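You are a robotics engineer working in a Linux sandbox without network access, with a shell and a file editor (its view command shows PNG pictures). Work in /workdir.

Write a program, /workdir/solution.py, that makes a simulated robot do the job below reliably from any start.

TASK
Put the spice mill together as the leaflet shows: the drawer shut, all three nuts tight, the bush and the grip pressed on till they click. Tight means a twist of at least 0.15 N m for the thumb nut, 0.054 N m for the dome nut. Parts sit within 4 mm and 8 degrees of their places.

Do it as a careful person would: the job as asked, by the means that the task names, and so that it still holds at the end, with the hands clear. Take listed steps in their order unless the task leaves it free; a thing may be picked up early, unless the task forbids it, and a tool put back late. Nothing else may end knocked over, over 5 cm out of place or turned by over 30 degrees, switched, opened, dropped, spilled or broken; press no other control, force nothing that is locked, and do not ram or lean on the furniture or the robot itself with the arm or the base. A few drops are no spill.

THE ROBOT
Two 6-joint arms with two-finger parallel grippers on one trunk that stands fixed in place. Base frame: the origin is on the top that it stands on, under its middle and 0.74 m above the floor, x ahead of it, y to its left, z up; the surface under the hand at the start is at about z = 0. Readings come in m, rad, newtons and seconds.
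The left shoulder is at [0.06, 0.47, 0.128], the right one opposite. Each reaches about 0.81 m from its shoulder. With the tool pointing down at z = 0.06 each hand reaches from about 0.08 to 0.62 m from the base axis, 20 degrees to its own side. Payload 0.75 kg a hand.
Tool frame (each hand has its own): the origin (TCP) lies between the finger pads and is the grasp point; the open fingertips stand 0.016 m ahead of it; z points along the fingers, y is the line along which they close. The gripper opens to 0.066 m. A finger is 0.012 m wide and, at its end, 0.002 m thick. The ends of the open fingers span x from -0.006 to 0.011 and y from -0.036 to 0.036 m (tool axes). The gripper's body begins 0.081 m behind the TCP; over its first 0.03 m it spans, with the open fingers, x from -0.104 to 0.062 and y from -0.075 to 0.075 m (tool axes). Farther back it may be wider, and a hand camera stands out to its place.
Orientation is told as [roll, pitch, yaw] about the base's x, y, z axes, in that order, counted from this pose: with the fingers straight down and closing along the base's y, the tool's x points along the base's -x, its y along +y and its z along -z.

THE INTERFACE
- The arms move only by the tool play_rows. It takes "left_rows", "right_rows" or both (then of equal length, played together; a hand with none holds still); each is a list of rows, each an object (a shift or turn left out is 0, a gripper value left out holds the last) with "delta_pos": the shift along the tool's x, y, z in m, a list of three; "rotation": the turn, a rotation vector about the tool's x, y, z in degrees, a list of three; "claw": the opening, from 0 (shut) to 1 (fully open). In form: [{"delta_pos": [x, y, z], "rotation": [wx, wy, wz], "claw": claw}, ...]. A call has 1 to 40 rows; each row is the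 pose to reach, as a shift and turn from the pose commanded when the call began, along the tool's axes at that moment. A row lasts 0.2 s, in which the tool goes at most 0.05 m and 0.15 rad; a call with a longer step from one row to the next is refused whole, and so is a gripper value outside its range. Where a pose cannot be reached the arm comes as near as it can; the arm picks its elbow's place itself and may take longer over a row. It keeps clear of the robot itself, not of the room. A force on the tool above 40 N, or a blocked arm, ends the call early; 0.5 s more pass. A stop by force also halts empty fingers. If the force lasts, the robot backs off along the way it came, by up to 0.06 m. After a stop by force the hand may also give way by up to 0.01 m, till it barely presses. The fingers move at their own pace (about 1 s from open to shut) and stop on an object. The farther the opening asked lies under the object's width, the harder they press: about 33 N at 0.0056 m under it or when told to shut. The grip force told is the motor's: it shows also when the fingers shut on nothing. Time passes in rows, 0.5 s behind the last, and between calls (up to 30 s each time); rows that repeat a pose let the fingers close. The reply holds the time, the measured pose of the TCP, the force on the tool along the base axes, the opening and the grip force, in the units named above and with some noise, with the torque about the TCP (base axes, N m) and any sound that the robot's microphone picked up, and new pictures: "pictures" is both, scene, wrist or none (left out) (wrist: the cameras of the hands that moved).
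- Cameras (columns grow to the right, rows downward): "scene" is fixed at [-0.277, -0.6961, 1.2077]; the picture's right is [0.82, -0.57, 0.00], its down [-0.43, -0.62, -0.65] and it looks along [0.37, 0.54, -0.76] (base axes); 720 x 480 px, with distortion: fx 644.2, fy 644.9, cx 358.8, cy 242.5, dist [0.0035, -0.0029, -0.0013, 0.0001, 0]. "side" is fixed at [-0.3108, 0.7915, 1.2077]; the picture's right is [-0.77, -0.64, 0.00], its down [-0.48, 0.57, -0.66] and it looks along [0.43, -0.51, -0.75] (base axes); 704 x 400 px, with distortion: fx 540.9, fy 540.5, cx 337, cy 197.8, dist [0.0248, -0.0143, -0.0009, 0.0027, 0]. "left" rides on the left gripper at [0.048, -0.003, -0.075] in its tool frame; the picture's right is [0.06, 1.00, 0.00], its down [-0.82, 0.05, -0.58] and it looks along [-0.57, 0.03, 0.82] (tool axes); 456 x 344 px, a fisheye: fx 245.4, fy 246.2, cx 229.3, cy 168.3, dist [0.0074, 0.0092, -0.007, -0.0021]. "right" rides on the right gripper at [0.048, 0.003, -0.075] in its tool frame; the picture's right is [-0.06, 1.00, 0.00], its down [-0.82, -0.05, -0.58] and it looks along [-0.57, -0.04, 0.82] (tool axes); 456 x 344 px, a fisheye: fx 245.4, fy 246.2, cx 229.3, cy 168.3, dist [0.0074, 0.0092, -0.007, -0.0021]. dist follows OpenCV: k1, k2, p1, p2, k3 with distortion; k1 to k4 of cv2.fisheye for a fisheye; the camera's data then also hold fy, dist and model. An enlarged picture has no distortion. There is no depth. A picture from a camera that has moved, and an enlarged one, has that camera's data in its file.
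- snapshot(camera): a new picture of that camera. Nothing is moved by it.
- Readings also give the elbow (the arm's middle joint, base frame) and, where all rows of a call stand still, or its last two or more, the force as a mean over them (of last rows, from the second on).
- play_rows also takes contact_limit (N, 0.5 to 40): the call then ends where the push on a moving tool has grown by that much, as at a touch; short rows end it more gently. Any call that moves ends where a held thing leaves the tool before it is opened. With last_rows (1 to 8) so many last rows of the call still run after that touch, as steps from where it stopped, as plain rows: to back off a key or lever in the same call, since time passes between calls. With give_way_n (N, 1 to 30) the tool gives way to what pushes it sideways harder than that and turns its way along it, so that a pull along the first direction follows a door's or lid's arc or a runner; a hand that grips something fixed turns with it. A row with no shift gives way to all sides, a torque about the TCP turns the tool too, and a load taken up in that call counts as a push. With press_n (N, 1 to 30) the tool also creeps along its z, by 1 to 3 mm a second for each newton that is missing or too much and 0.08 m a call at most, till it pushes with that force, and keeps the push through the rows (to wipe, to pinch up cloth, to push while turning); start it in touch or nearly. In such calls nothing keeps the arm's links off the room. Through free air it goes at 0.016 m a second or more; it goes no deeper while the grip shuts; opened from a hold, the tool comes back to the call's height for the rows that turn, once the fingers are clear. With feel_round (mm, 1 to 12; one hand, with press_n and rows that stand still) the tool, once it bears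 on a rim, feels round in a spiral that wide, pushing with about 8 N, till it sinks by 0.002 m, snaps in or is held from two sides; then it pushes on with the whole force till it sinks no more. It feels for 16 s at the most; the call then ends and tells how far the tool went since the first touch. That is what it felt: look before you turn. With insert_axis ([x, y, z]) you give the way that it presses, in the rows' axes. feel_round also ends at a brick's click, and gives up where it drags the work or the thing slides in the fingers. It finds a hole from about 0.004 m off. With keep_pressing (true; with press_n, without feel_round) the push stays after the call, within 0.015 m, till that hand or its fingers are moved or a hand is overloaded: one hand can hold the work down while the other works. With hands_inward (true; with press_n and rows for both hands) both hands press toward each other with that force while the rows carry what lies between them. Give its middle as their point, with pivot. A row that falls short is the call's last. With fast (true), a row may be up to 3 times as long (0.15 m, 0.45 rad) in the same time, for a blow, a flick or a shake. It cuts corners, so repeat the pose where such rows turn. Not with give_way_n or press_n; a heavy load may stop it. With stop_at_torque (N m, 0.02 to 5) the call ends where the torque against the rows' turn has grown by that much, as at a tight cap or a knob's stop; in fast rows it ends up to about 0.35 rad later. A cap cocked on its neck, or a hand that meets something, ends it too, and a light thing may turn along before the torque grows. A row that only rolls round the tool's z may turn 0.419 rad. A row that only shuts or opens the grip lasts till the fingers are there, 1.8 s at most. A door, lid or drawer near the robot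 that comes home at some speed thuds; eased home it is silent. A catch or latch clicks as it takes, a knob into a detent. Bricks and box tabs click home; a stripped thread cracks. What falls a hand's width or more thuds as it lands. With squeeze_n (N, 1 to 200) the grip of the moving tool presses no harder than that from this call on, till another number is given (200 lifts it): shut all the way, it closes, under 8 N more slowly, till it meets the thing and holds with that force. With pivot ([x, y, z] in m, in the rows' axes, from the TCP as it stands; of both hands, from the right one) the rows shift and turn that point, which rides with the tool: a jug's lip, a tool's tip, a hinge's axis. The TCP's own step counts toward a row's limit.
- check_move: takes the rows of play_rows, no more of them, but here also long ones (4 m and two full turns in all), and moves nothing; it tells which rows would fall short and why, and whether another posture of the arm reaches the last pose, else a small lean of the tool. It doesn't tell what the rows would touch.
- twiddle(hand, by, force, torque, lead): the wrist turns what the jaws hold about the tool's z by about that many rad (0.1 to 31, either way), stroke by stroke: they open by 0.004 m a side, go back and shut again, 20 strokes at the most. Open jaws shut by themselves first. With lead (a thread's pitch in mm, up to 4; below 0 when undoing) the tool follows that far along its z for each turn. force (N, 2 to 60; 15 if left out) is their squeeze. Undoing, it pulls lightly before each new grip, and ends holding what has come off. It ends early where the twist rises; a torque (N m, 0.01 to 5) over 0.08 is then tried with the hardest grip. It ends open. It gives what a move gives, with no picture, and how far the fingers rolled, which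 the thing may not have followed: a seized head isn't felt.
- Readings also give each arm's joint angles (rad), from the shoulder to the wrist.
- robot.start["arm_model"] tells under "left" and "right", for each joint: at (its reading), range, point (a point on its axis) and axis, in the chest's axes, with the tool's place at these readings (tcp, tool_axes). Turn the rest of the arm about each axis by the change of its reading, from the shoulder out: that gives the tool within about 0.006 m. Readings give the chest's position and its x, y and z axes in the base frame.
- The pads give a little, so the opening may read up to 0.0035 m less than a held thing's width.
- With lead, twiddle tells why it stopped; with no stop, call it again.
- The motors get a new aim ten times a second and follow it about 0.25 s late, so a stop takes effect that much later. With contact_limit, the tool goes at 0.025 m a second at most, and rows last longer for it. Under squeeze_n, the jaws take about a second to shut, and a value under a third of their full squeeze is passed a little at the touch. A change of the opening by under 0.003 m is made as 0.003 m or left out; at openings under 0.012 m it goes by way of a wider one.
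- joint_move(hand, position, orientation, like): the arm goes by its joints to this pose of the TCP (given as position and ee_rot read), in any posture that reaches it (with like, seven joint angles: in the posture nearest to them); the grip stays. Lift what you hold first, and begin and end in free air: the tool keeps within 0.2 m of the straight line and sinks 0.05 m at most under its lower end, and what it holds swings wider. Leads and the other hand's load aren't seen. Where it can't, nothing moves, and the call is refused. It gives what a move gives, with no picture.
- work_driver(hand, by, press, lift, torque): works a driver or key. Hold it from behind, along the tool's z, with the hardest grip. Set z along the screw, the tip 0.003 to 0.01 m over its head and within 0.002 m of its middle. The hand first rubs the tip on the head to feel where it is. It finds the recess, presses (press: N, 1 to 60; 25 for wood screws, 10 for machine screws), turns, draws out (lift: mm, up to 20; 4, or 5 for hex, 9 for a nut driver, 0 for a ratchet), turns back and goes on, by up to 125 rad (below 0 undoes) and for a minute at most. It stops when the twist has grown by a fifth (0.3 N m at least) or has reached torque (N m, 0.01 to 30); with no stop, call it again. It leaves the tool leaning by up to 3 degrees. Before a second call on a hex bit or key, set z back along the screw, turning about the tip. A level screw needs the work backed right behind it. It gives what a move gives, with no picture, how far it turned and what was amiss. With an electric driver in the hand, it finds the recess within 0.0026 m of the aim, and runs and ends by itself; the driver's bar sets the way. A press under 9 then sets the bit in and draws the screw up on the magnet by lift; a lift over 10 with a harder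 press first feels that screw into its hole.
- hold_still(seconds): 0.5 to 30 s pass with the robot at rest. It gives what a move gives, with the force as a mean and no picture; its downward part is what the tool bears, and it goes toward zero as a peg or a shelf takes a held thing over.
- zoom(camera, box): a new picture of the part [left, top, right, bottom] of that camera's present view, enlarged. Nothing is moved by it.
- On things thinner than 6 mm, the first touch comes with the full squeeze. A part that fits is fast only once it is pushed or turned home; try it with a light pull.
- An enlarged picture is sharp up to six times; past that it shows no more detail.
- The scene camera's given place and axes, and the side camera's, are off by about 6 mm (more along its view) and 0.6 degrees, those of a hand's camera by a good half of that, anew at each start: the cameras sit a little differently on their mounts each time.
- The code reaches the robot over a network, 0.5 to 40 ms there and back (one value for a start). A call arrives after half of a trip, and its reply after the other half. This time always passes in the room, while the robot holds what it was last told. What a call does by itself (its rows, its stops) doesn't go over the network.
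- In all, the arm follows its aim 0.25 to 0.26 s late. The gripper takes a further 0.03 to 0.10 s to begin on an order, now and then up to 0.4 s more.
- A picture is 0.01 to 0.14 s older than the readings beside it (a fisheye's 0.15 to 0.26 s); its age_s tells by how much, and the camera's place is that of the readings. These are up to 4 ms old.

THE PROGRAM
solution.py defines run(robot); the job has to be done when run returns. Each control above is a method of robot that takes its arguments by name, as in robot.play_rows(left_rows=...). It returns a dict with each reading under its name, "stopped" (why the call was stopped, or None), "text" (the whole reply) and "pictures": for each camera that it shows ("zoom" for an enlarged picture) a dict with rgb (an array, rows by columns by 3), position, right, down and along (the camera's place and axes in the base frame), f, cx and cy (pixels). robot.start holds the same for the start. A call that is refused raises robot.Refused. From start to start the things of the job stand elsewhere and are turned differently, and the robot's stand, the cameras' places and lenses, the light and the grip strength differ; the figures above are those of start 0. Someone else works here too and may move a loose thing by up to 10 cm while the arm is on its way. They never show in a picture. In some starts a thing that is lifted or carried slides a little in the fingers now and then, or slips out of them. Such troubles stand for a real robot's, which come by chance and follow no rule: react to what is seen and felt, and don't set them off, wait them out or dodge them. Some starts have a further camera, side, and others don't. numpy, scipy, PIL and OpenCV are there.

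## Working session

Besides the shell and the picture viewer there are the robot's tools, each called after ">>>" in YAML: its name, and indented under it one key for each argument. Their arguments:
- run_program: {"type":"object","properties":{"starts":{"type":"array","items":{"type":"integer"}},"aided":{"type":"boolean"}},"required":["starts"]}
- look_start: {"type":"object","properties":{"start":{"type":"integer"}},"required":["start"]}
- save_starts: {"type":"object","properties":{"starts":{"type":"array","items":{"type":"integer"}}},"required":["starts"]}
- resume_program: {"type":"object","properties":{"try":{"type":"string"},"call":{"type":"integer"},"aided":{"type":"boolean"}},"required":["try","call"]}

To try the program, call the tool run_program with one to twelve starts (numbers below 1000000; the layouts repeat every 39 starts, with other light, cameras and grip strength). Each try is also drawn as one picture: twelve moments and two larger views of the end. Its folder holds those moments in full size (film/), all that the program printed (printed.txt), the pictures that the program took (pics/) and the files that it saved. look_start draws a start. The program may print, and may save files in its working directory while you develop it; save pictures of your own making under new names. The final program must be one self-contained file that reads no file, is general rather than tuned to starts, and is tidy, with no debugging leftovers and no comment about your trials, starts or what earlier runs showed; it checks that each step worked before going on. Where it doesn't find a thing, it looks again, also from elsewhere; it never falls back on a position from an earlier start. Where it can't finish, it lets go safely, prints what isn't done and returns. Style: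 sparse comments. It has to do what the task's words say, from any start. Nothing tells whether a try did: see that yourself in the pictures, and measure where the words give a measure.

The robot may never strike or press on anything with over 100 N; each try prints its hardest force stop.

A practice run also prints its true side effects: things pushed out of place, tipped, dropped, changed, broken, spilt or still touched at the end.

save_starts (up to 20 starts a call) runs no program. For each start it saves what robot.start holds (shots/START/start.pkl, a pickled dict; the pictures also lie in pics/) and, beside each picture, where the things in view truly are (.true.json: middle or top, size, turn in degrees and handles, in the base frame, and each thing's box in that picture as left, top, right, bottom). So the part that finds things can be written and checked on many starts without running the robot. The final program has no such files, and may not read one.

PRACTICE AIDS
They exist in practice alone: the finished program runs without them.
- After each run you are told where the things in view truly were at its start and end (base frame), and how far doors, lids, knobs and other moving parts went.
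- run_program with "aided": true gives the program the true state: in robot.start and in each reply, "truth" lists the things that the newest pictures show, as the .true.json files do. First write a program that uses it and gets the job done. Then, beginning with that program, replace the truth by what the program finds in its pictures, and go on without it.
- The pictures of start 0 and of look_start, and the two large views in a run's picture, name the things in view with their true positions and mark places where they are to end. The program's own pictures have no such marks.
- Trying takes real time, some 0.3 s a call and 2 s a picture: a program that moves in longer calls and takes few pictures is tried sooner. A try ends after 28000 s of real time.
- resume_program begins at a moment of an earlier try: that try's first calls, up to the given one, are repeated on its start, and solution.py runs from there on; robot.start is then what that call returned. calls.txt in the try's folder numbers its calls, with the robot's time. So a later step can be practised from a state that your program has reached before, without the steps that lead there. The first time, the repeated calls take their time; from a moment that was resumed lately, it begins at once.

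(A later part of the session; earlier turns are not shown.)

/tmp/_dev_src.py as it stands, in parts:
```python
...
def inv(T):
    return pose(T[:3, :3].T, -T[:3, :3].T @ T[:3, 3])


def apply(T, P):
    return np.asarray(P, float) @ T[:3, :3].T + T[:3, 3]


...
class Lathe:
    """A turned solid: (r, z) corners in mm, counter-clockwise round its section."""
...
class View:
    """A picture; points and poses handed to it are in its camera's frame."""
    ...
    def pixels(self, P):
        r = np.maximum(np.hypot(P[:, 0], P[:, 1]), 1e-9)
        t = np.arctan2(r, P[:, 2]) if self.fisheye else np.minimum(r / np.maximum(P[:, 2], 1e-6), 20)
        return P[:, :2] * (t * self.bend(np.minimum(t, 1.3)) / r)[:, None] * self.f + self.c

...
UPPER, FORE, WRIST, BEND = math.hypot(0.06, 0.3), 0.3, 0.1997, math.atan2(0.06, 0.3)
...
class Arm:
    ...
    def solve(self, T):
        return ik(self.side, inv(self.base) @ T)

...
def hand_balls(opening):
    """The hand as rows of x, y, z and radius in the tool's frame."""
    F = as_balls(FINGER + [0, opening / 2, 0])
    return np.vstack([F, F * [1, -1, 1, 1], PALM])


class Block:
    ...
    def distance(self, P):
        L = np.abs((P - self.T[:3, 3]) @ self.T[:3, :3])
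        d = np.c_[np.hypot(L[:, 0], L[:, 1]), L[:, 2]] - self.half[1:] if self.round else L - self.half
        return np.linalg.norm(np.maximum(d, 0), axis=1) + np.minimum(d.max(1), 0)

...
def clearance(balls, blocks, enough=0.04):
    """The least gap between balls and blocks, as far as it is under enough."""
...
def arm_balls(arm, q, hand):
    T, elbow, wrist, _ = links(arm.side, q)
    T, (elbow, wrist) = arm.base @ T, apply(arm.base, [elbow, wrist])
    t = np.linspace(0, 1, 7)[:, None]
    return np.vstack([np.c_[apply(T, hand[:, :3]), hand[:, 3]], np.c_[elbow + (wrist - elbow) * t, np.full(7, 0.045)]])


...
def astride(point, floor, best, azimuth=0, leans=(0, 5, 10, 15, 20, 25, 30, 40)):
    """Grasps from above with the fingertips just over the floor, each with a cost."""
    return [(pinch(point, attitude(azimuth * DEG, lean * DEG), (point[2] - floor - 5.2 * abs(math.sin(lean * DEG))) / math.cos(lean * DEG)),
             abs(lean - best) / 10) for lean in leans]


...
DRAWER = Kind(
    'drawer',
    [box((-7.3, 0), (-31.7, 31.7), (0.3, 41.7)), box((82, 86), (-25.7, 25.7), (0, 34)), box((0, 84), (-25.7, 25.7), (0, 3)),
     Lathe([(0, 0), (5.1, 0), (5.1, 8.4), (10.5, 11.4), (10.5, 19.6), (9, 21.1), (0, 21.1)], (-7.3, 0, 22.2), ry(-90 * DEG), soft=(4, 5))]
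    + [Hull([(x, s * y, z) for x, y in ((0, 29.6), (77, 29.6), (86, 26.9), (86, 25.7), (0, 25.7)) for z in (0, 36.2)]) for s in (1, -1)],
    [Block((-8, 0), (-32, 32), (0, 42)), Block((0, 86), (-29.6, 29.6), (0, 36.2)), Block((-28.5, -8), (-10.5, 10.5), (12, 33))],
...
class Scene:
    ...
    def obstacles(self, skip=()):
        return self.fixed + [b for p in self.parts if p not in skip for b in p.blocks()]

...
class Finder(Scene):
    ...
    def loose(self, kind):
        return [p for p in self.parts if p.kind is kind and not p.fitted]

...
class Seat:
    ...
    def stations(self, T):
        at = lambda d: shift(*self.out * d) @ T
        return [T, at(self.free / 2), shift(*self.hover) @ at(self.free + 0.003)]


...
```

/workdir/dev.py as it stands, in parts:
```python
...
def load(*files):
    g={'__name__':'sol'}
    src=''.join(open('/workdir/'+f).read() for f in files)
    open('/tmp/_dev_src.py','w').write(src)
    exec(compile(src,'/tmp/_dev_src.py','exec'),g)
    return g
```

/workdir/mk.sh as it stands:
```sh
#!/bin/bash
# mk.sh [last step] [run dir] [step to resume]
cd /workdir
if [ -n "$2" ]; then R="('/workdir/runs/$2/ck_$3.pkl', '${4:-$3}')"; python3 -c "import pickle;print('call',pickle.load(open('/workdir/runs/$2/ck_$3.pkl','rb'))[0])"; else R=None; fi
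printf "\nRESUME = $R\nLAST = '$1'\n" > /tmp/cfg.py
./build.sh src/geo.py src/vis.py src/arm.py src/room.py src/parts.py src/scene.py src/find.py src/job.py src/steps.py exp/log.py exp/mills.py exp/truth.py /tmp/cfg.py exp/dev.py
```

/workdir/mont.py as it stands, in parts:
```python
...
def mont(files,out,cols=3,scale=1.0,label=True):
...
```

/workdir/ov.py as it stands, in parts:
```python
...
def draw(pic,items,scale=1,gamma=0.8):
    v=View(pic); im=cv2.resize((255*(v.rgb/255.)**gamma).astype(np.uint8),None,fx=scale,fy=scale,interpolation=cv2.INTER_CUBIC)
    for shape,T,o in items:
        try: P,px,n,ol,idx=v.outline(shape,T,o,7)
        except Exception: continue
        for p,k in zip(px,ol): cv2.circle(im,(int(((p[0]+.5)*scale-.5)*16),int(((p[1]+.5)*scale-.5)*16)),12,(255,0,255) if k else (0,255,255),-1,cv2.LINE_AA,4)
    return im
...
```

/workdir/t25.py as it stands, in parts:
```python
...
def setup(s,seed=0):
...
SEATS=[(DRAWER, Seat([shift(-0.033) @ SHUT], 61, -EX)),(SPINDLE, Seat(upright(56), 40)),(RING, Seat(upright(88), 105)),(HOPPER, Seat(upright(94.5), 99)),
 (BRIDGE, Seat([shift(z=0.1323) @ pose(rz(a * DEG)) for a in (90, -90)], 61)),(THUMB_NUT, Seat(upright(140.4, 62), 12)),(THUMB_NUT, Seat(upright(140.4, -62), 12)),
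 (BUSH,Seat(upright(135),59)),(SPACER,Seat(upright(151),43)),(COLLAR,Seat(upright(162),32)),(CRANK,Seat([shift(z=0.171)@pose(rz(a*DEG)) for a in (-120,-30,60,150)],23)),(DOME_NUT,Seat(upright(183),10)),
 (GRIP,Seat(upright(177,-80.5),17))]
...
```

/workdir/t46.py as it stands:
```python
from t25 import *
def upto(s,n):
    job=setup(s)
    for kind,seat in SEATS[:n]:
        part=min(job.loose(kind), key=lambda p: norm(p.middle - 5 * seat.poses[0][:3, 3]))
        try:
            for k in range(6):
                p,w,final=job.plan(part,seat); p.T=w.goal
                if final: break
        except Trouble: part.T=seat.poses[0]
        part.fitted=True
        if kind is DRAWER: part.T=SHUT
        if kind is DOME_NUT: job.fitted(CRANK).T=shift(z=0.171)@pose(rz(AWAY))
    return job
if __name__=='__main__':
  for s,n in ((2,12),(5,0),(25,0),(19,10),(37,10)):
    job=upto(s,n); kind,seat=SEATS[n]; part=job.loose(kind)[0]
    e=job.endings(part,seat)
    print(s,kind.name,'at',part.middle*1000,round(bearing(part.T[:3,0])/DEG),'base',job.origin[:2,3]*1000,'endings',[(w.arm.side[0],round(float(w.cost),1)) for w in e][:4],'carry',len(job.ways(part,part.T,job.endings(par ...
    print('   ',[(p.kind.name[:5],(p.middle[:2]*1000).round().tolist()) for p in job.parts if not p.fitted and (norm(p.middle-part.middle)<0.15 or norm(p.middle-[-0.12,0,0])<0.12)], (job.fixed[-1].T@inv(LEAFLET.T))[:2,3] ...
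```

```bash
cd /workdir; cat > t47.py <<'EOF'
from t46 import *
job=setup(25); kind,seat=SEATS[0]; part=job.loose(kind)[0]
job.parts=[part]
blocks=job.obstacles([part])
print([ (a.base[:2,3]*1000).round() for a in job.arms])
for arm in job.arms:
  for x in (-23,-26):
    for G,c in astride((x,0,22.2),10,10,leans=(-10,-5,0,5,10)):
        out=[]
        for S in seat.stations(seat.poses[0]):
            q=arm.solve(S@G)
            if q is None: out.append('none'); continue
            hand=hand_balls(0.028); balls=arm_balls(arm,q,hand)
            d=np.array([b.distance(balls[:,:3])-balls[:,3] for b in blocks]); i,j=np.unravel_index(d.argmin(),d.shape)
            out.append('q2 %.2f gap %.1f b%d %s'%(q[2]-BEND,d.min()*1000,i,(hand[j]*1000).round() if j<len(hand) else 'arm'))
        own=clearance(np.c_[apply(G,hand_balls(0.032)[:,:3]),hand_balls(0.032)[:,3]],DRAWER.blocks)
        print(arm.side[0],x,round(math.degrees(math.asin(G[0,2]))),'own %.1f'%(own*1000),out)
EOF
OMP_NUM_THREADS=1 python3 t47.py
```

```text
[array([-233.,   -0.]), array([-238.,  -11.])]
l -23 -10 own -2.8 ['q2 1.24 gap 8.1 b9 [ -86.    0. -116.   35.]', 'q2 1.27 gap 8.1 b9 [ -86.    0. -116.   35.]', 'q2 1.26 gap 4.5 b0 [ 15. -17. -14.   0.]']
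l -23 -5 own -1.3 ['q2 1.26 gap 16.8 b9 [ -86.    0. -116.   35.]', 'q2 1.28 gap 17.7 b9 [ -86.    0. -116.   35.]', 'q2 1.26 gap 2.9 b0 [ 15. -17. -14.   0.]']
l -23 0 own 0.2 ['q2 1.27 gap 22.6 b8 [-24.  19. -54.   0.]', 'q2 1.29 gap 27.0 b0 [ 50.   0. -84.  15.]', 'q2 1.26 gap 1.3 b0 [ 15.  17. -14.   0.]']
l -23 5 own 1.9 ['q2 1.28 gap 27.8 b0 [ 50.   0. -84.  15.]', 'q2 1.30 gap 22.9 b0 [ 50.   0. -84.  15.]', 'q2 1.26 gap -0.2 b0 [ 15.  17. -14.   0.]']
l -23 10 own 3.8 ['q2 1.29 gap 20.4 b0 [ 50.   0. -84.  15.]', 'q2 1.30 gap 18.1 b0 [ 50.   0. -84.  15.]', 'q2 1.26 gap -1.6 b0 [ 15.  17. -14.   0.]']
l -26 -10 own 0.2 ['q2 1.24 gap 8.1 b9 [ -86.    0. -116.   35.]', 'q2 1.27 gap 8.2 b9 [ -86.    0. -116.   35.]', 'q2 1.26 gap 1.7 b0 [ 15. -17. -14.   0.]']
l -26 -5 own 1.7 ['q2 1.26 gap 16.8 b9 [ -86.    0. -116.   35.]', 'q2 1.28 gap 18.4 b9 [ -86.    0. -116.   35.]', 'q2 1.26 gap -0.0 b0 [ 15.  17. -14.   0.]']
l -26 0 own 3.2 ['q2 1.27 gap 24.5 b9 [ -86.    0. -116.   35.]', 'q2 1.29 gap 25.0 b0 [ 21. -19. -42.   0.]', 'q2 1.26 gap -1.6 b0 [ 15.  17. -14.   0.]']
l -26 5 own 4.9 ['q2 1.29 gap 26.5 b0 [ 50.   0. -84.  15.]', 'q2 1.30 gap 20.7 b0 [ 24. -19. -54.   0.]', 'q2 1.26 gap -3.0 b0 [ 15. -17. -14.   0.]']
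l -26 10 own 6.1 ['q2 1.30 gap 19.5 b0 [ 50.   0. -84.  15.]', 'q2 1.30 gap 15.6 b0 [ 24.  19. -54.   0.]', 'q2 1.26 gap -4.4 b0 [ 15. -17. -14.   0.]']
r -23 -10 own -2.8 ['q2 1.17 gap 8.1 b9 [ -86.    0. -116.   35.]', 'q2 1.20 gap 8.1 b9 [ -86.    0. -116.   35.]', 'q2 1.19 gap 4.5 b0 [ 15. -17. -14.   0.]']
r -23 -5 own -1.3 ['q2 1.19 gap 16.8 b9 [ -86.    0. -116.   35.]', 'q2 1.22 gap 17.7 b9 [ -86.    0. -116.   35.]', 'q2 1.20 gap 2.9 b0 [ 15.  17. -14.   0.]']
r -23 0 own 0.2 ['q2 1.21 gap 22.6 b8 [-24. -19. -54.   0.]', 'q2 1.23 gap 27.0 b0 [ 50.   0. -84.  15.]', 'q2 1.20 gap 1.3 b0 [ 15.  17. -14.   0.]']
r -23 5 own 1.9 ['q2 1.22 gap 27.8 b0 [ 50.   0. -84.  15.]', 'q2 1.23 gap 22.9 b0 [ 50.   0. -84.  15.]', 'q2 1.20 gap -0.2 b0 [ 15. -17. -14.   0.]']
r -23 10 own 3.8 ['q2 1.23 gap 20.4 b0 [ 50.   0. -84.  15.]', 'q2 1.24 gap 18.1 b0 [ 50.   0. -84.  15.]', 'q2 1.20 gap -1.6 b0 [ 15. -17. -14.   0.]']
r -26 -10 own 0.2 ['q2 1.17 gap 8.1 b9 [ -86.    0. -116.   35.]', 'q2 1.21 gap 8.2 b9 [ -86.    0. -116.   35.]', 'q2 1.20 gap 1.7 b0 [ 15.  17. -14.   0.]']
r -26 -5 own 1.7 ['q2 1.19 gap 16.8 b9 [ -86.    0. -116.   35.]', 'q2 1.22 gap 18.4 b9 [ -86.    0. -116.   35.]', 'q2 1.20 gap -0.0 b0 [ 15.  17. -14.   0.]']
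r -26 0 own 3.2 ['q2 1.21 gap 24.5 b9 [ -86.    0. -116.   35.]', 'q2 1.23 gap 25.0 b0 [ 21. -19. -42.   0.]', 'q2 1.20 gap -1.6 b0 [ 15.  17. -14.   0.]']
r -26 5 own 4.9 ['q2 1.22 gap 26.5 b0 [ 50.   0. -84.  15.]', 'q2 1.23 gap 20.7 b0 [ 24. -19. -54.   0.]', 'q2 1.20 gap -3.0 b0 [ 15.  17. -14.   0.]']
r -26 10 own 6.1 ['q2 1.23 gap 19.5 b0 [ 50.   0. -84.  15.]', 'q2 1.24 gap 15.6 b0 [ 24. -19. -54.   0.]', 'q2 1.20 gap -4.4 b0 [ 15. -17. -14.   0.]']
```

>>> look_start:
  start: 25

```text
t: 0.0
left_position: [0.2696, 0.1018, 0.2791]
left_ee_rot: [0.014, 0.007, -0.005]
left_contact_force: [-0.2, -0.7, 0.7]
left_torque: [-0.01, -0.01, -0.02]
left_opening: 0.0661
left_gripper_force: 0.1
left_joint angles: [1.052, 0.269, 0.0, 1.042, 0.0, 1.847, 1.047]
left_elbow: [0.1278, 0.351, 0.401]
right_position: [0.303, -0.1806, 0.2795]
right_ee_rot: [-0.012, 0.01, 0.005]
right_contact_force: [-0.6, 0.5, -0.6]
right_torque: [0.04, -0.01, 0.0]
right_opening: 0.0661
right_gripper_force: 0.1
right_joint angles: [0.873, 0.093, 0.0, 1.285, 0.0, 1.782, 0.866]
right_elbow: [0.116, -0.4031, 0.421]
chest position: [0.0, -0.0, 0.1279]
chest axes: [[1.0, 0.0, 0.0], [0.0, 1.0, 0.0], [0.0, 0.0, 1.0]]
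pictures: runs/030_start25/pics/000_scene.png, runs/030_start25/pics/000_right.png, runs/030_start25/pics/000_left.png, runs/030_start25/pics/000_side.png
```

View /workdir/runs/030_start25/pics/000_side.png

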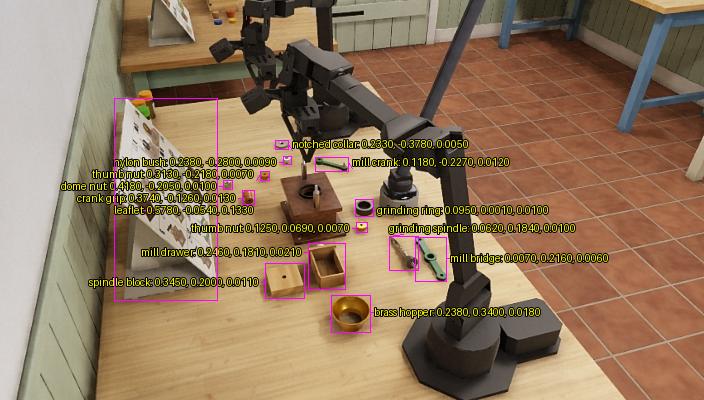

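```bash
cd /workdir; grep -h "plan drawer\|FAIL\|TROUBLE\|feed\|drawer 0" runs/028_start25/trace.txt runs/028_start5/trace.txt | cut -c1-160; grep -n "FIXTURES =" -A2 old/*/room.py | cut -c1-200
```

```text
old/src_ctx3/room.py:89:FIXTURES = [Block(54, None, (0, 80)), Block(36, None, (0, 700), T=pose(ry(-20 * DEG))),
old/src_ctx3/room.py-90-            *(Block(r, None, z, 1000 * p[:2]) for p in SHOULDER.values() for r, z in ((108, (0, 22)), (62, (0, 170))))]
old/src_ctx3/room.py-91-
--
old/src_ctx4/room.py:93:FIXTURES = [Block(54, None, (0, 80)), Block(36, None, (0, 700), T=pose(ry(-20 * DEG))),
old/src_ctx4/room.py-94-            *(Block(r, None, z, 1000 * p[:2]) for p in SHOULDER.values() for r, z in ((108, (0, 22)), (62, (0, 170))))]
old/src_ctx4/room.py-95-
--
old/src_ctx5a/room.py:101:FIXTURES = [Block(54, None, (0, 80)), Block(36, None, (0, 700), T=pose(ry(-20 * DEG))),
old/src_ctx5a/room.py-102-            *(Block(r, None, z, 1000 * p[:2]) for p in SHOULDER.values() for r, z in ((108, (0, 22)), (62, (0, 170))))]
old/src_ctx5a/room.py-103-
--
old/src_ctx6a/room.py:101:FIXTURES = [Block(54, None, (0, 80)), Block(36, None, (0, 700), T=pose(ry(-20 * DEG))),
old/src_ctx6a/room.py-102-            *(Block(r, None, z, 1000 * p[:2]) for p in SHOULDER.values() for r, z in ((108, (0, 22)), (62, (0, 170))))]
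old/src_ctx6a/room.py-103-
```

```bash
cd /workdir; cat > t48.py <<'EOF'
from ov import *
ims=[]
foot=[Lathe([(0,0),(54,0),(54,80),(0,80)])]
for s,cam in ((25,'side'),(25,'scene'),(2,'side'),(35,'side'),(12,'scene'),(20,'side')):
    st=pickle.load(open('shots/%d/start.pkl'%s,'rb'))
    if cam not in st['pictures']: continue
    pic=st['pictures'][cam]; v=View(pic); T=inv(v.told)
    im=draw(pic,[(foot,T,())],5)
    c=v.pixels(apply(T,[[0,0,0.04]]))[0]*5; x,y=int(c[0]),int(c[1])
    ims.append(cv2.copyMakeBorder(im,300,300,300,300,0)[y+100:y+500,x+100:x+500])
mont(ims,'v/a.png',3,1,False)
EOF
python3 t48.py
```

```text
(no output)
```

View /workdir/v/a.png

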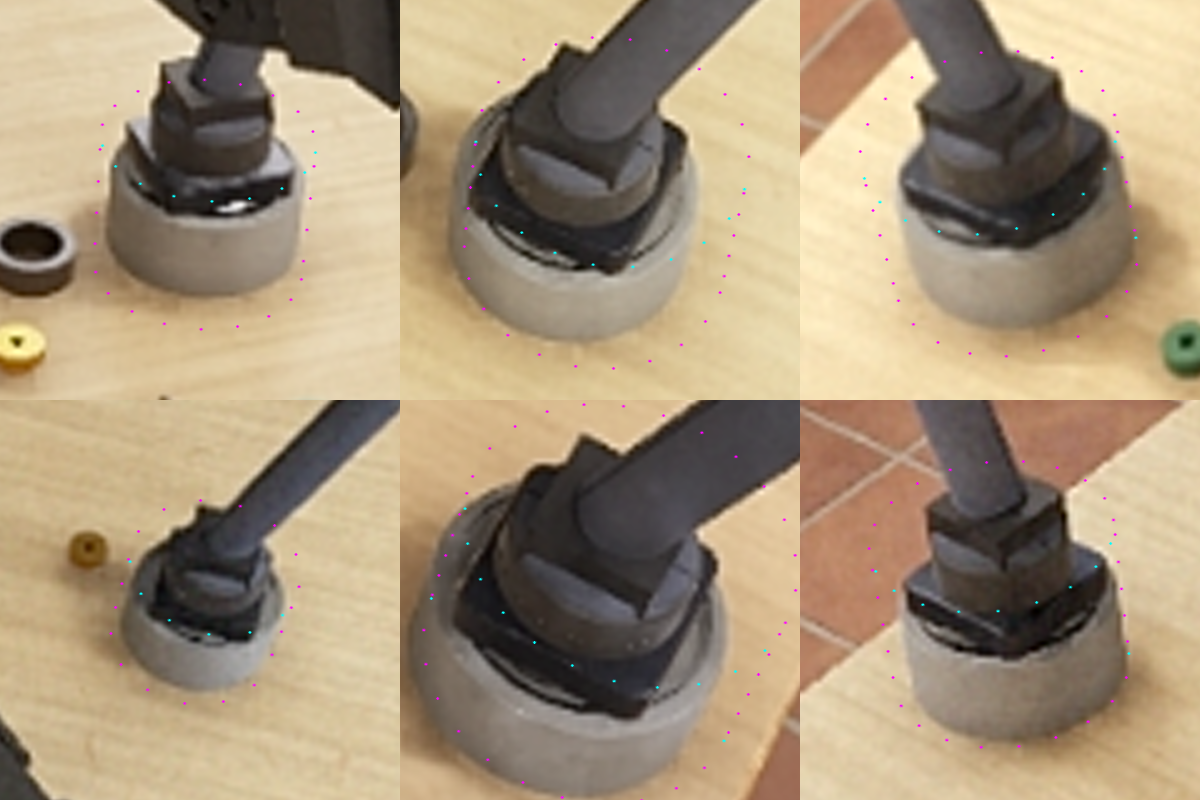

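```bash
cd /workdir; sed -i 's/FIXTURES = \[Block(54, None, (0, 80)), /FIXTURES = [Block(50, None, (0, 54)), Block((-36, 36), (-36, 36), (0, 68)), /' src/room.py; OMP_NUM_THREADS=1 timeout 560 python3 t25.py 25 35 5 14| cut -c1-170; ./mk.sh x
```

```text
25 14s dr:[rin]L2:L3:L1 sp:R2 ri:L0 ho:L0 br:L1 th:L0 th:R0 bu:R0 sp:R0 co:R0 cr:R0 do:R3 gr:R1 aim 0.0
35 11s dr:L0 sp:L2 ri:L0 ho:L1 br:L2 th:L0 th:R0:L0 bu:L0 sp:L2 co:L0 cr:R2:L0 do:R0:L0 gr:R2 aim 0.0
5 13s dr:L2:R0 sp:L3 ri:L0 ho:L0 br:L1 th:R0:L0 th:R1 bu:R2 sp:L1 co:R2 cr:R3:L0 do:R0:L0 gr:R2 aim 0.1
14 17s dr:[thu]L0:L0 sp:L2:L2 ri:L0 ho:L0 br:L0 th:L0 th:R2 bu:L0 sp:R2 co:R2 cr:R2:L0 do:R0:L0 gr:R2 aim 0.1
```

>>> run_program:
  starts: [39,41,42,44,45,46,51,58,59,64,66,75]
  aided: true

```text
start 39: the program ran to its end; ended at 1232 s after 963 calls; force stops 0; side effects: none; picture: runs/031_start39/film.png
truly, at the start (base frame, m): mill drawer middle [0.104, 0.1, 0.021], turned -91.0 degrees; grinding spindle middle [0.306, 0.481, 0.01], turned 40.0 degrees; grinding ring middle [0.201, -0.002, 0.01], turned -79.0 degrees; brass hopper middle [0.101, 0.286, 0.018], turned -2.0 degrees; mill bridge middle [0.378, 0.332, 0.006], turned 153.0 degrees; spacer middle [0.274, -0.114, 0.006], turned -139.0 degrees; notched collar middle [0.211, -0.126, 0.005], turned 119.0 degrees; mill crank middle [0.392, -0.149, 0.012], turned 67.0 degrees; thumb nut middle [0.44, -0.027, 0.007], turned 46.0 degrees; thumb nut middle [0.44, -0.36, 0.007], turned -18.0 degrees; nylon bush middle [0.197, -0.062, 0.009], turned 127.0 degrees; dome nut middle [0.237, -0.208, 0.01], turned -45.0 degrees; crank grip middle [0.329, -0.413, 0.013], turned -1.0 degrees; spindle block middle [0.445,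 0.2, 0.011], turned -90.0 degrees
truly, at the end (base frame, m): mill drawer middle [0.313, -0.001, 0.033], turned -90.0 degrees; grinding spindle middle [0.334, 0.0, 0.125], turned -30.0 degrees; grinding ring middle [0.335, 0.001, 0.097], turned -95.0 degrees; brass hopper middle [0.335, 0.0, 0.112], turned -165.0 degrees; mill bridge middle [0.334, 0.0, 0.137], turned 90.0 degrees; spacer middle [0.334, 0.0, 0.157], turned 180.0 degrees; notched collar middle [0.334, 0.001, 0.167], turned 116.0 degrees; mill crank middle [0.354, 0.035, 0.179], turned 60.0 degrees; thumb nut middle [0.335, 0.062, 0.147], turned 54.0 degrees; thumb nut middle [0.335, -0.062, 0.147], turned 150.0 degrees; nylon bush middle [0.334, 0.0, 0.143], turned 145.0 degrees; dome nut middle [0.334, 0.001, 0.196], turned -139.0 degrees; crank grip middle [0.329, -0.413, 0.013], turned -1.0 degrees; spindle block middle [0.445, 0.2, 0.011], turned -90.0 degrees; leaflet middle [0.643, 0.07, 0.133], turned -94.0 degrees

start 41: the program ran to its end; ended at 1287 s after 927 calls; force stops 0; side effects: none; picture: runs/031_start41/film.png
truly, at the start (base frame, m): mill drawer middle [0.07, 0.189, 0.021], turned 162.0 degrees; grinding spindle middle [0.171, 0.335, 0.01], turned -41.0 degrees; grinding ring middle [0.423, 0.445, 0.01], turned -176.0 degrees; brass hopper middle [0.395, 0.211, 0.018], turned -148.0 degrees; mill bridge middle [0.277, 0.413, 0.006], turned -68.0 degrees; spacer middle [0.284, -0.02, 0.006], turned -45.0 degrees; notched collar middle [0.43, -0.03, 0.005], turned -30.0 degrees; mill crank middle [0.13, 0.006, 0.012], turned 45.0 degrees; thumb nut middle [0.201, 0.231, 0.007], turned 101.0 degrees; thumb nut middle [0.363, 0.053, 0.007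], turned 32.0 degrees; nylon bush middle [0.351, -0.052, 0.009], turned -8.0 degrees; dome nut middle [0.159, -0.249, 0.01], turned -153.0 degrees; crank grip middle [0.29, 0.045, 0.013], turned -127.0 degrees; spindle block middle [0.395, 0.35, 0.011], turned -90.0 degrees; leaflet middle [0.594, 0.015, 0.133], turned -84.0 degrees
truly, at the end (base frame, m): mill drawer middle [0.263, 0.149, 0.033], turned -90.0 degrees; grinding spindle middle [0.285, 0.149, 0.125], turned -92.0 degrees; grinding ring middle [0.285, 0.149, 0.097], turned 35.0 degrees; brass hopper middle [0.286, 0.149, 0.112], turned -89.0 degrees; mill bridge middle [0.286, 0.149, 0.137], turned -90.0 degrees; spacer middle [0.286, 0.149, 0.157], turned -59.0 degrees; notched collar middle [0.286, 0.148, 0.167], turned -47.0 degrees; mill crank middle [0.284, 0.109, 0.181], turned -91.0 degrees; thumb nut middle [0.285, 0.212, 0.147], turned -156.0 degrees; thumb nut middle [0.285, 0.088, 0.147], turned 30.0 degrees; nylon bush middle [0.286, 0.149, 0.143], turned -15.0 degrees; dome nut middle [0.285, 0.148, 0.193], turned -93.0 degrees; crank grip middle [0.283, 0.067, 0.193], turned 30.0 degrees; spindle block middle [0.395, 0.35, 0.011], turned -90.0 degrees

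start 42: the program ran to its end; ended at 3517 s after 2602 calls; force stops 0; side effects: none; picture: runs/031_start42/film.png
truly, at the start (base frame, m): mill drawer middle [0.164, 0.177, 0.021], turned -137.0 degrees; grinding spindle middle [0.444, -0.021, 0.01], turned -32.0 degrees; grinding ring middle [0.245, 0.306, 0.01], turned -11.0 degrees; brass hopper middle [0.346, 0.197, 0.018], turned 5.0 degrees; mill bridge middle [0.466, 0.344, 0.006], turned -64.0 degrees; spacer middle [0.426, -0.35, 0.006], turned 101.0 degrees; notched collar middle [0.218, 0.037, 0.005], turned 96.0 degrees; mill crank middle [0.489, 0.095, 0.012], turned -98.0 degrees; thumb nut middle [0.27, -0.418, 0.007], turned -121.0 degrees; thumb nut middle [0.356, -0.216, 0.007], turned 102.0 degrees; nylon bush middle [0.15, 0.03, 0.009], turned 56.0 degrees; dome nut middle [0.296, -0.234, 0.01], turned -37.0 degrees; crank grip middle [0.47, -0.043, 0.013], turned 118.0 degrees; spindle block middle [0.445, 0.2, 0.011], turned -90.0 degrees; leaflet middle [0.656, 0.076, 0.133], turned -88.0 degrees
truly, at the end (base frame, m): mill drawer middle [0.313, 0.001, 0.033], turned -90.0 degrees; grinding spindle middle [0.335, 0.0, 0.125], turned 166.0 degrees; grinding ring middle [0.335, 0.0, 0.097], turned 75.0 degrees; brass hopper middle [0.336, 0.0, 0.112], turned 136.0 degrees; mill bridge middle [0.334, 0.0, 0.137], turned -90.0 degrees; spacer middle [0.426, -0.35, 0.006], turned 101.0 degrees; notched collar middle [0.151, -0.124, 0.005], turned 94.0 degrees; mill crank middle [0.489, 0.095, 0.012], turned -98.0 degrees; thumb nut middle [0.335, 0.062, 0.147], turned -42.0 degrees; thumb nut middle [0.391, 0.193, 0.013], turned -178.0 degrees; nylon bush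 middle [0.15, 0.03, 0.009], turned 56.0 degrees; dome nut middle [0.296, -0.234, 0.01], turned -37.0 degrees; crank grip middle [0.47, -0.043, 0.013], turned 118.0 degrees; spindle block middle [0.447, 0.2, 0.011], turned -90.0 degrees; leaflet middle [0.656, 0.076, 0.133], turned -88.0 degrees

start 44: the program ran to its end; ended at 520 s after 417 calls; force stops 0; side effects: none; picture: runs/031_start44/film.png
truly, at the start (base frame, m): mill drawer middle [0.204, 0.21, 0.021], turned 27.0 degrees; grinding spindle middle [0.307, 0.281, 0.01], turned 14.0 degrees; grinding ring middle [0.137, 0.323, 0.01], turned 172.0 degrees; brass hopper middle [0.022, 0.121, 0.018], turned 101.0 degrees; mill bridge middle [0.273, 0.414, 0.006], turned 3.0 degrees; spacer middle [0.234, -0.075, 0.006], turned -71.0 degrees; notched collar middle [0.317, -0.124, 0.005], turned -177.0 degrees; mill crank middle [0.407, -0.04, 0.012], turned 6.0 degrees; thumb nut middle [0.183, -0.21, 0.007], turned 17.0 degrees; thumb nut middle [0.251, -0.161, 0.007], turned 81.0 degrees; nylon bush middle [0.432, -0.109, 0.009], turned -98.0 degrees; dome nut middle [0.323, -0.397, 0.01], turned 146.0 degrees; crank grip middle [0.348, -0.178, 0.013], turned -169.0 degrees; spindle block middle [0.395, 0.25, 0.011], turned -90.0 degrees; leaflet middle [0.616, -0.028, 0.133], turned -82.0 degrees
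truly, at the end (base frame, m): mill drawer middle [0.263, 0.051, 0.033], turned -90.0 degrees; grinding spindle middle [0.285, 0.05, 0.125], turned -44.0 degrees; grinding ring middle [0.057, 0.312, 0.01], turned 173.0 degrees; brass hopper middle [0.022, 0.121, 0.018], turned 101.0 degrees; mill bridge middle [0.273, 0.414, 0.006], turned 3.0 degrees; spacer middle [0.234, -0.075, 0.006], turned -71.0 degrees; notched collar middle [0.317, -0.124, 0.005], turned -177.0 degrees; mill crank middle [0.407, -0.04, 0.012], turned 6.0 degrees; thumb nut middle [0.183, -0.21, 0.007], turned 17.0 degrees; thumb nut middle [0.251, -0.161, 0.007], turned 81.0 degrees; nylon bush middle [0.432, -0.109, 0.009], turned -98.0 degrees; dome nut middle [0.323, -0.397, 0.01], turned 146.0 degrees; crank grip middle [0.348, -0.178, 0.013], turned -169.0 degrees; spindle block middle [0.395, 0.25, 0.011], turned -90.0 degrees

start 45: the program ran to its end; ended at 716 s after 646 calls; force stops 0; side effects: none; picture: runs/031_start45/film.png
truly, at the start (base frame, m): mill drawer middle [0.172, 0.019, 0.021], turned 135.0 degrees; grinding spindle middle [0.303, 0.516, 0.016], turned -54.0 degrees; grinding ring middle [0.426, 0.396, 0.01], turned -21.0 degrees; brass hopper middle [0.121, 0.226, 0.018], turned -175.0 degrees; mill bridge middle [0.263, 0.486, 0.006], turned -55.0 degrees; spacer middle [0.107, -0.089, 0.006], turned 23.0 degrees; notched collar middle [0.471, -0.01, 0.005], turned -162.0 degrees; mill crank middle [0.206, -0.277, 0.012], turned 177.0 degrees; thumb nut middle [0.456, -0.107, 0.007], turned 0.0 degrees; thumb nut middle [0.182, -0.101, 0.007], turned 30.0 degrees; nylon bush middle [0.158, -0.193, 0.009], turned 3.0 degrees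; dome nut middle [0.259, -0.127, 0.01], turned -26.0 degrees; crank grip middle [0.265, -0.178, 0.013], turned -164.0 degrees; spindle block middle [0.445, 0.2, 0.011], turned -90.0 degrees; leaflet middle [0.667, 0.103, 0.133], turned -102.0 degrees
truly, at the end (base frame, m): mill drawer middle [0.313, -0.001, 0.033], turned -90.0 degrees; grinding spindle middle [0.359, 0.028, 0.106], turned -76.0 degrees; grinding ring middle [0.426, 0.386, 0.01], turned 147.0 degrees; brass hopper middle [0.121, 0.226, 0.018], turned -175.0 degrees; mill bridge middle [0.263, 0.486, 0.006], turned -55.0 degrees; spacer middle [0.107, -0.089, 0.006], turned 23.0 degrees; notched collar middle [0.471, -0.01, 0.005], turned -162.0 degrees; mill crank middle [0.206, -0.277, 0.012], turned 177.0 degrees; thumb nut middle [0.456, -0.107, 0.007], turned 0.0 degrees; thumb nut middle [0.182, -0.101, 0.007], turned 30.0 degrees; nylon bush middle [0.158, -0.193, 0.009], turned 3.0 degrees; dome nut middle [0.259, -0.127, 0.01], turned -26.0 degrees; crank grip middle [0.265, -0.178, 0.013], turned -164.0 degrees; spindle block middle [0.445, 0.2, 0.011], turned -90.0 degrees; leaflet middle [0.667, 0.103, 0.133], turned -102.0 degrees; split peas jar middle [0.715, 0.65, 0.09], turned -85.0 degrees

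start 46: the program ran to its end; ended at 1335 s after 974 calls; force stops 0; side effects: none; picture: runs/031_start46/film.png
truly, at the start (base frame, m): mill drawer middle [0.276, 0.06, 0.021], turned 91.0 degrees; grinding spindle middle [0.425, 0.046, 0.01], turned 78.0 degrees; grinding ring middle [0.158, 0.02, 0.01], turned -21.0 degrees; brass hopper middle [0.133, 0.235, 0.018], turned 27.0 degrees; mill bridge middle [0.325, 0.415, 0.006], turned 15.0 degrees; spacer middle [0.328, -0.393, 0.006], turned 37.0 degrees; notched collar middle [0.221, -0.197, 0.005], turned -158.0 degrees; mill crank middle [0.461, -0.102, 0.012], turned 122.0 degrees; thumb nut middle [0.206, -0.056, 0.007], turned -7.0 degrees; thumb nut middle [0.14, -0.091, 0.007], turned -21.0 degrees; nylon bush middle [0.253, -0.285, 0.009], turned -97.0 degrees; dome nut middle [0.325, -0.293, 0.01], turned 128.0 degrees; crank grip middle [0.068, -0.287, 0.013], turned 24.0 degrees; spindle block middle [0.445, 0.1, 0.011], turned -90.0 degrees; leaflet middle [0.657, -0.21, 0.133], turned -79.0 degrees
truly, at the end (base frame, m): mill drawer middle [0.313, -0.099, 0.033], turned -90.0 degrees; grinding spindle middle [0.336, -0.099, 0.125], turned -89.0 degrees; grinding ring middle [0.334, -0.1, 0.097], turned 65.0 degrees; brass hopper middle [0.334, -0.101, 0.112], turned -135.0 degrees; mill bridge middle [0.336, -0.1, 0.137], turned -90.0 degrees; spacer middle [0.336, -0.099, 0.157], turned 91.0 degrees; notched collar middle [0.336, -0.1, 0.167], turned -177.0 degrees; mill crank middle [0.337, -0.138, 0.182], turned -89.0 degrees; thumb nut middle [0.335, -0.162, 0.147], turned 105.0 degrees; thumb nut middle [0.335, -0.038, 0.147], turned -178.0 degrees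; nylon bush middle [0.336, -0.1, 0.143], turned -83.0 degrees; dome nut middle [0.336, -0.099, 0.193], turned 170.0 degrees; crank grip middle [0.337, -0.18, 0.194], turned 128.0 degrees

start 51: the program ran to its end; ended at 1392 s after 1046 calls; force stops 0; side effects: none; picture: runs/031_start51/film.png
truly, at the start (base frame, m): mill drawer middle [0.165, -0.127, 0.021], turned -145.0 degrees; grinding spindle middle [0.371, 0.305, 0.01], turned -174.0 degrees; grinding ring middle [0.213, 0.097, 0.01], turned -172.0 degrees; brass hopper middle [0.462, 0.113, 0.018], turned -79.0 degrees; mill bridge middle [0.085, 0.122, 0.006], turned 127.0 degrees; spacer middle [0.14, -0.275, 0.006], turned -59.0 degrees; notched collar middle [0.29, -0.362, 0.005], turned 145.0 degrees; mill crank middle [0.478, -0.15, 0.012], turned 84.0 degrees; thumb nut middle [0.274, -0.538, 0.007], turned 118.0 degrees; thumb nut middle [0.426, -0.192, 0.007], turned -23.0 degrees; nylon bush middle [0.354, -0.479, 0.009], turned -103.0 degrees; dome nut middle [0.465, -0.4, 0.01], turned 8.0 degrees; crank grip middle [0.22, -0.42, 0.013], turned 55.0 degrees
truly, at the end (base frame, m): mill drawer middle [0.313, -0.2, 0.033], turned -90.0 degrees; grinding spindle middle [0.335, -0.2, 0.125], turned -92.0 degrees; grinding ring middle [0.335, -0.2, 0.097], turned -52.0 degrees; brass hopper middle [0.336, -0.2, 0.112], turned -91.0 degrees; mill bridge middle [0.335, -0.2, 0.137], turned 90.0 degrees; spacer middle [0.336, -0.2, 0.157], turned -57.0 degrees; notched collar middle [0.335, -0.2, 0.167], turned 129.0 degrees; mill crank middle [0.338, -0.239, 0.182], turned -88.0 degrees; thumb nut middle [0.335, -0.262, 0.147], turned -80.0 degrees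; thumb nut middle [0.335, -0.138, 0.147], turned 13.0 degrees; nylon bush middle [0.335, -0.2, 0.143], turned -60.0 degrees; dome nut middle [0.336, -0.2, 0.193], turned 51.0 degrees; crank grip middle [0.229, -0.278, 0.013], turned 24.0 degrees; leaflet middle [0.677, -0.153, 0.133], turned -99.0 degrees; spindle block middle [0.445, 0.0, 0.011], turned -90.0 degrees

start 58: the program ran to its end; ended at 1129 s after 854 calls; force stops 0; side effects: none; picture: runs/031_start58/film.png
truly, at the start (base frame, m): mill drawer middle [0.117, 0.174, 0.021], turned 114.0 degrees; grinding spindle middle [0.244, 0.067, 0.01], turned 103.0 degrees; grinding ring middle [0.238, 0.244, 0.01], turned -83.0 degrees; brass hopper middle [0.371, 0.375, 0.018], turned -164.0 degrees; mill bridge middle [0.172, 0.377, 0.006], turned -92.0 degrees; spacer middle [0.111, 0.055, 0.006], turned -106.0 degrees; notched collar middle [0.139, -0.088, 0.005], turned -92.0 degrees; mill crank middle [0.449, 0.003, 0.012], turned 141.0 degrees; thumb nut middle [0.369, 0.07, 0.007], turned -151.0 degrees; thumb nut middle [0.323, -0.39, 0.007], turned -104.0 degrees; nylon bush middle [0.035, -0.229, 0.009], turned 62.0 degrees; dome nut middle [0.394, -0.318, 0.01], turned 162.0 degrees; crank grip middle [0.391, -0.174, 0.013], turned 95.0 degrees; spindle block middle [0.395, 0.15, 0.011], turned -90.0 degrees; leaflet middle [0.627, 0.006, 0.133], turned -93.0 degrees
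truly, at the end (base frame, m): mill drawer middle [0.263, -0.051, 0.033], turned -90.0 degrees; grinding spindle middle [0.284, -0.05, 0.125], turned -90.0 degrees; grinding ring middle [0.285, -0.05, 0.097], turned -168.0 degrees; brass hopper middle [0.284, -0.049, 0.112], turned -27.0 degrees; mill bridge middle [0.284, -0.051, 0.137], turned 90.0 degrees; spacer middle [0.284, -0.051, 0.156], turned -123.0 degrees; notched collar middle [0.284, -0.052, 0.167], turned -113.0 degrees; mill crank middle [0.284, -0.09, 0.181], turned -90.0 degrees; thumb nut middle [0.285, 0.012, 0.147], turned -97.0 degrees; thumb nut middle [0.285, -0.112, 0.147], turned 84.0 degrees; nylon bush middle [0.284, -0.051, 0.143], turned 20.0 degrees; dome nut middle [0.284, -0.052, 0.193], turned -172.0 degrees; crank grip middle [0.283, -0.132, 0.193], turned 128.0 degrees; spindle block middle [0.395, 0.15, 0.011], turned -90.0 degrees

start 59: the program ran to its end; ended at 1234 s after 944 calls; force stops 0; side effects: none; picture: runs/031_start59/film.png
truly, at the start (base frame, m): mill drawer middle [0.305, 0.356, 0.021], turned 104.0 degrees; grinding spindle middle [0.288, 0.259, 0.01], turned 88.0 degrees; grinding ring middle [0.163, 0.271, 0.01], turned 172.0 degrees; brass hopper middle [0.26, 0.517, 0.018], turned 146.0 degrees; mill bridge middle [0.433, 0.57, 0.006], turned -108.0 degrees; spacer middle [0.157, 0.062, 0.006], turned 37.0 degrees; notched collar middle [0.189, 0.154, 0.005], turned 56.0 degrees; mill crank middle [0.269, -0.252, 0.012], turned -177.0 degrees; thumb nut middle [0.447, 0.088, 0.007], turned 4.0 degrees; thumb nut middle [0.207, -0.01, 0.007], turned 15.0 degrees; nylon bush middle [0.369, 0.042, 0.009], turned -172.0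 degrees; dome nut middle [0.102, -0.15, 0.01], turned 107.0 degrees; crank grip middle [0.372, -0.167, 0.013], turned -13.0 degrees; spindle block middle [0.445, 0.35, 0.011], turned -90.0 degrees; leaflet middle [0.675, 0.166, 0.133], turned -84.0 degrees
truly, at the end (base frame, m): mill drawer middle [0.312, 0.15, 0.033], turned -90.0 degrees; grinding spindle middle [0.335, 0.15, 0.125], turned 44.0 degrees; grinding ring middle [0.336, 0.149, 0.097], turned 96.0 degrees; brass hopper middle [0.335, 0.149, 0.112], turned -105.0 degrees; mill bridge middle [0.335, 0.149, 0.137], turned 90.0 degrees; spacer middle [0.335, 0.15, 0.157], turned 63.0 degrees; notched collar middle [0.335, 0.15, 0.167], turned 88.0 degrees; mill crank middle [0.269, -0.252, 0.012], turned -177.0 degrees; thumb nut middle [0.335, 0.212, 0.147], turned -114.0 degrees; thumb nut middle [0.335, 0.088, 0.147], turned 79.0 degrees; nylon bush middle [0.335, 0.149, 0.143], turned 179.0 degrees; dome nut middle [0.102, -0.15, 0.01], turned 107.0 degrees; crank grip middle [0.372, -0.167, 0.013], turned -13.0 degrees; spindle block middle [0.445, 0.35, 0.011], turned -90.0 degrees

start 64: the program ran to its end; ended at 566 s after 386 calls; force stops 0; side effects: none; picture: runs/031_start64/film.png
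truly, at the start (base frame, m): mill drawer middle [0.246, 0.181, 0.021], turned -1.0 degrees; grinding spindle middle [0.062, 0.184, 0.01], turned 5.0 degrees; grinding ring middle [0.095, 0.001, 0.01], turned 176.0 degrees; brass hopper middle [0.238, 0.34, 0.018], turned 65.0 degrees; mill bridge middle [0.007, 0.216, 0.006], turned 89.0 degrees; spacer middle [0.175, -0.129, 0.006], turned 5.0 degrees; notched collar middle [0.233, -0.378, 0.005], turned -109.0 degrees; mill crank middle [0.118, -0.227, 0.012], turned 138.0 degrees; thumb nut middle [0.125, 0.069, 0.007], turned -9.0 degrees; thumb nut middle [0.313, -0.218, 0.007], turned 172.0 degrees; nylon bush middle [0.238, -0.28, 0.009], turned 19.0 degrees; dome nut middle [0.418, -0.205, 0.01], turned 142.0 degrees; crank grip middle [0.374, -0.126, 0.013], turned 91.0 degrees; spindle block middle [0.345, 0.2, 0.011], turned -90.0 degrees; leaflet middle [0.578, -0.054, 0.133], turned -92.0 degrees
truly, at the end (base frame, m): mill drawer middle [0.42, 0.358, 0.021], turned -90.0 degrees; grinding spindle middle [0.062, 0.184, 0.01], turned 5.0 degrees; grinding ring middle [0.39, -0.001, 0.01], turned -122.0 degrees; brass hopper middle [0.238, 0.34, 0.018], turned 65.0 degrees; mill bridge middle [0.007, 0.216, 0.006], turned 89.0 degrees; spacer middle [0.175, -0.129, 0.006], turned 5.0 degrees; notched collar middle [0.233, -0.378, 0.005], turned -109.0 degrees; mill crank middle [0.118, -0.227, 0.012], turned 138.0 degrees; thumb nut middle [0.125, 0.069, 0.007], turned -9.0 degrees; thumb nut middle [0.313, -0.218, 0.007], turned 172.0 degrees; nylon bush middle [0.238, -0.28, 0.009], turned 19.0 degrees; dome nut middle [0.418, -0.205, 0.01], turned 142.0 degrees; crank grip middle [0.374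, -0.126, 0.013], turned 91.0 degrees; spindle block middle [0.345, 0.2, 0.011], turned -90.0 degrees; split peas jar middle [0.615, 0.65, 0.09], turned -85.0 degrees

start 66: the program ran to its end; ended at 2674 s after 2349 calls; force stops 0; side effects: none; picture: runs/031_start66/film.png
truly, at the start (base frame, m): mill drawer middle [0.097, -0.169, 0.021], turned -170.0 degrees; grinding spindle middle [0.555, 0.085, 0.01], turned -112.0 degrees; grinding ring middle [0.162, 0.012, 0.01], turned -107.0 degrees; brass hopper middle [0.439, 0.194, 0.018], turned -17.0 degrees; mill bridge middle [0.302, 0.051, 0.006], turned 41.0 degrees; spacer middle [0.275, -0.314, 0.006], turned -8.0 degrees; notched collar middle [0.417, -0.38, 0.005], turned 84.0 degrees; mill crank middle [0.283, -0.499, 0.012], turned 127.0 degrees; thumb nut middle [0.227, -0.184, 0.007], turned 179.0 degrees; thumb nut middle [0.408, -0.084, 0.007], turned -156.0 degrees; nylon bush middle [0.356, -0.332, 0.009], turned 102.0 degrees; dome nut middle [0.07, -0.284, 0.01], turned -144.0 degrees; crank grip middle [0.238, -0.385, 0.013], turned -23.0 degrees; leaflet middle [0.663, -0.298, 0.133], turned -103.0 degrees
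truly, at the end (base frame, m): mill drawer middle [0.313, -0.201, 0.033], turned -90.0 degrees; grinding spindle middle [0.335, -0.2, 0.125], turned 60.0 degrees; grinding ring middle [0.335, -0.199, 0.097], turned -41.0 degrees; brass hopper middle [0.422, 0.167, 0.032], turned -25.0 degrees; mill bridge middle [0.302, 0.051, 0.006], turned 41.0 degrees; spacer middle [0.275, -0.314, 0.006], turned -8.0 degrees; notched collar middle [0.417, -0.38, 0.005], turned 84.0 degrees; mill crank middle [0.283, -0.499, 0.012], turned 127.0 degrees; thumb nut middle [0.209, -0.065, 0.007], turned -58.0 degrees; thumb nut middle [0.408, -0.084, 0.007], turned -156.0 degrees; nylon bush middle [0.356, -0.332, 0.009], turned 102.0 degrees; dome nut middle [0.07, -0.284, 0.01], turned -144.0 degrees; crank grip middle [0.238, -0.385, 0.013], turned -23.0 degrees; spindle block middle [0.445, 0.0, 0.011], turned -90.0 degrees

start 75: the program ran to its end; ended at 1224 s after 919 calls; force stops 0; side effects: none; picture: runs/031_start75/film.png
truly, at the start (base frame, m): mill drawer middle [0.233, 0.054, 0.021], turned -100.0 degrees; grinding spindle middle [0.421, -0.018, 0.01], turned 129.0 degrees; grinding ring middle [0.163, -0.102, 0.01], turned -13.0 degrees; brass hopper middle [0.192, 0.209, 0.018], turned 87.0 degrees; mill bridge middle [0.206, 0.32, 0.006], turned -147.0 degrees; spacer middle [0.396, -0.429, 0.006], turned 175.0 degrees; notched collar middle [0.444, -0.222, 0.005], turned -73.0 degrees; mill crank middle [0.206, -0.369, 0.012], turned -78.0 degrees; thumb nut middle [0.165, -0.204, 0.007], turned -5.0 degrees; thumb nut middle [0.028, -0.268, 0.007], turned -48.0 degrees; nylon bush middle [0.261, -0.288, 0.009], turned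 176.0 degrees; dome nut middle [0.394, -0.315, 0.01], turned -159.0 degrees; crank grip middle [0.313, -0.269, 0.013], turned 99.0 degrees; split peas jar middle [0.665, 0.5, 0.09], turned -85.0 degrees; leaflet middle [0.615, -0.256, 0.133], turned -87.0 degrees
truly, at the end (base frame, m): mill drawer middle [0.263, -0.15, 0.033], turned -90.0 degrees; grinding spindle middle [0.285, -0.151, 0.125], turned 89.0 degrees; grinding ring middle [0.285, -0.15, 0.097], turned 91.0 degrees; brass hopper middle [0.285, -0.149, 0.112], turned 59.0 degrees; mill bridge middle [0.285, -0.151, 0.137], turned 90.0 degrees; spacer middle [0.286, -0.151, 0.157], turned -127.0 degrees; notched collar middle [0.285, -0.151, 0.167], turned -63.0 degrees; mill crank middle [0.285, -0.191, 0.181], turned -91.0 degrees; thumb nut middle [0.285, -0.088, 0.147], turned 119.0 degrees; thumb nut middle [0.285, -0.212, 0.147], turned 129.0 degrees; nylon bush middle [0.285, -0.151, 0.143], turned -141.0 degrees; dome nut middle [0.286, -0.152, 0.193], turned -113.0 degrees; crank grip middle [0.285, -0.233, 0.193], turned 116.0 degrees; split peas jar middle [0.665, 0.5, 0.09], turned -85.0 degrees
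```

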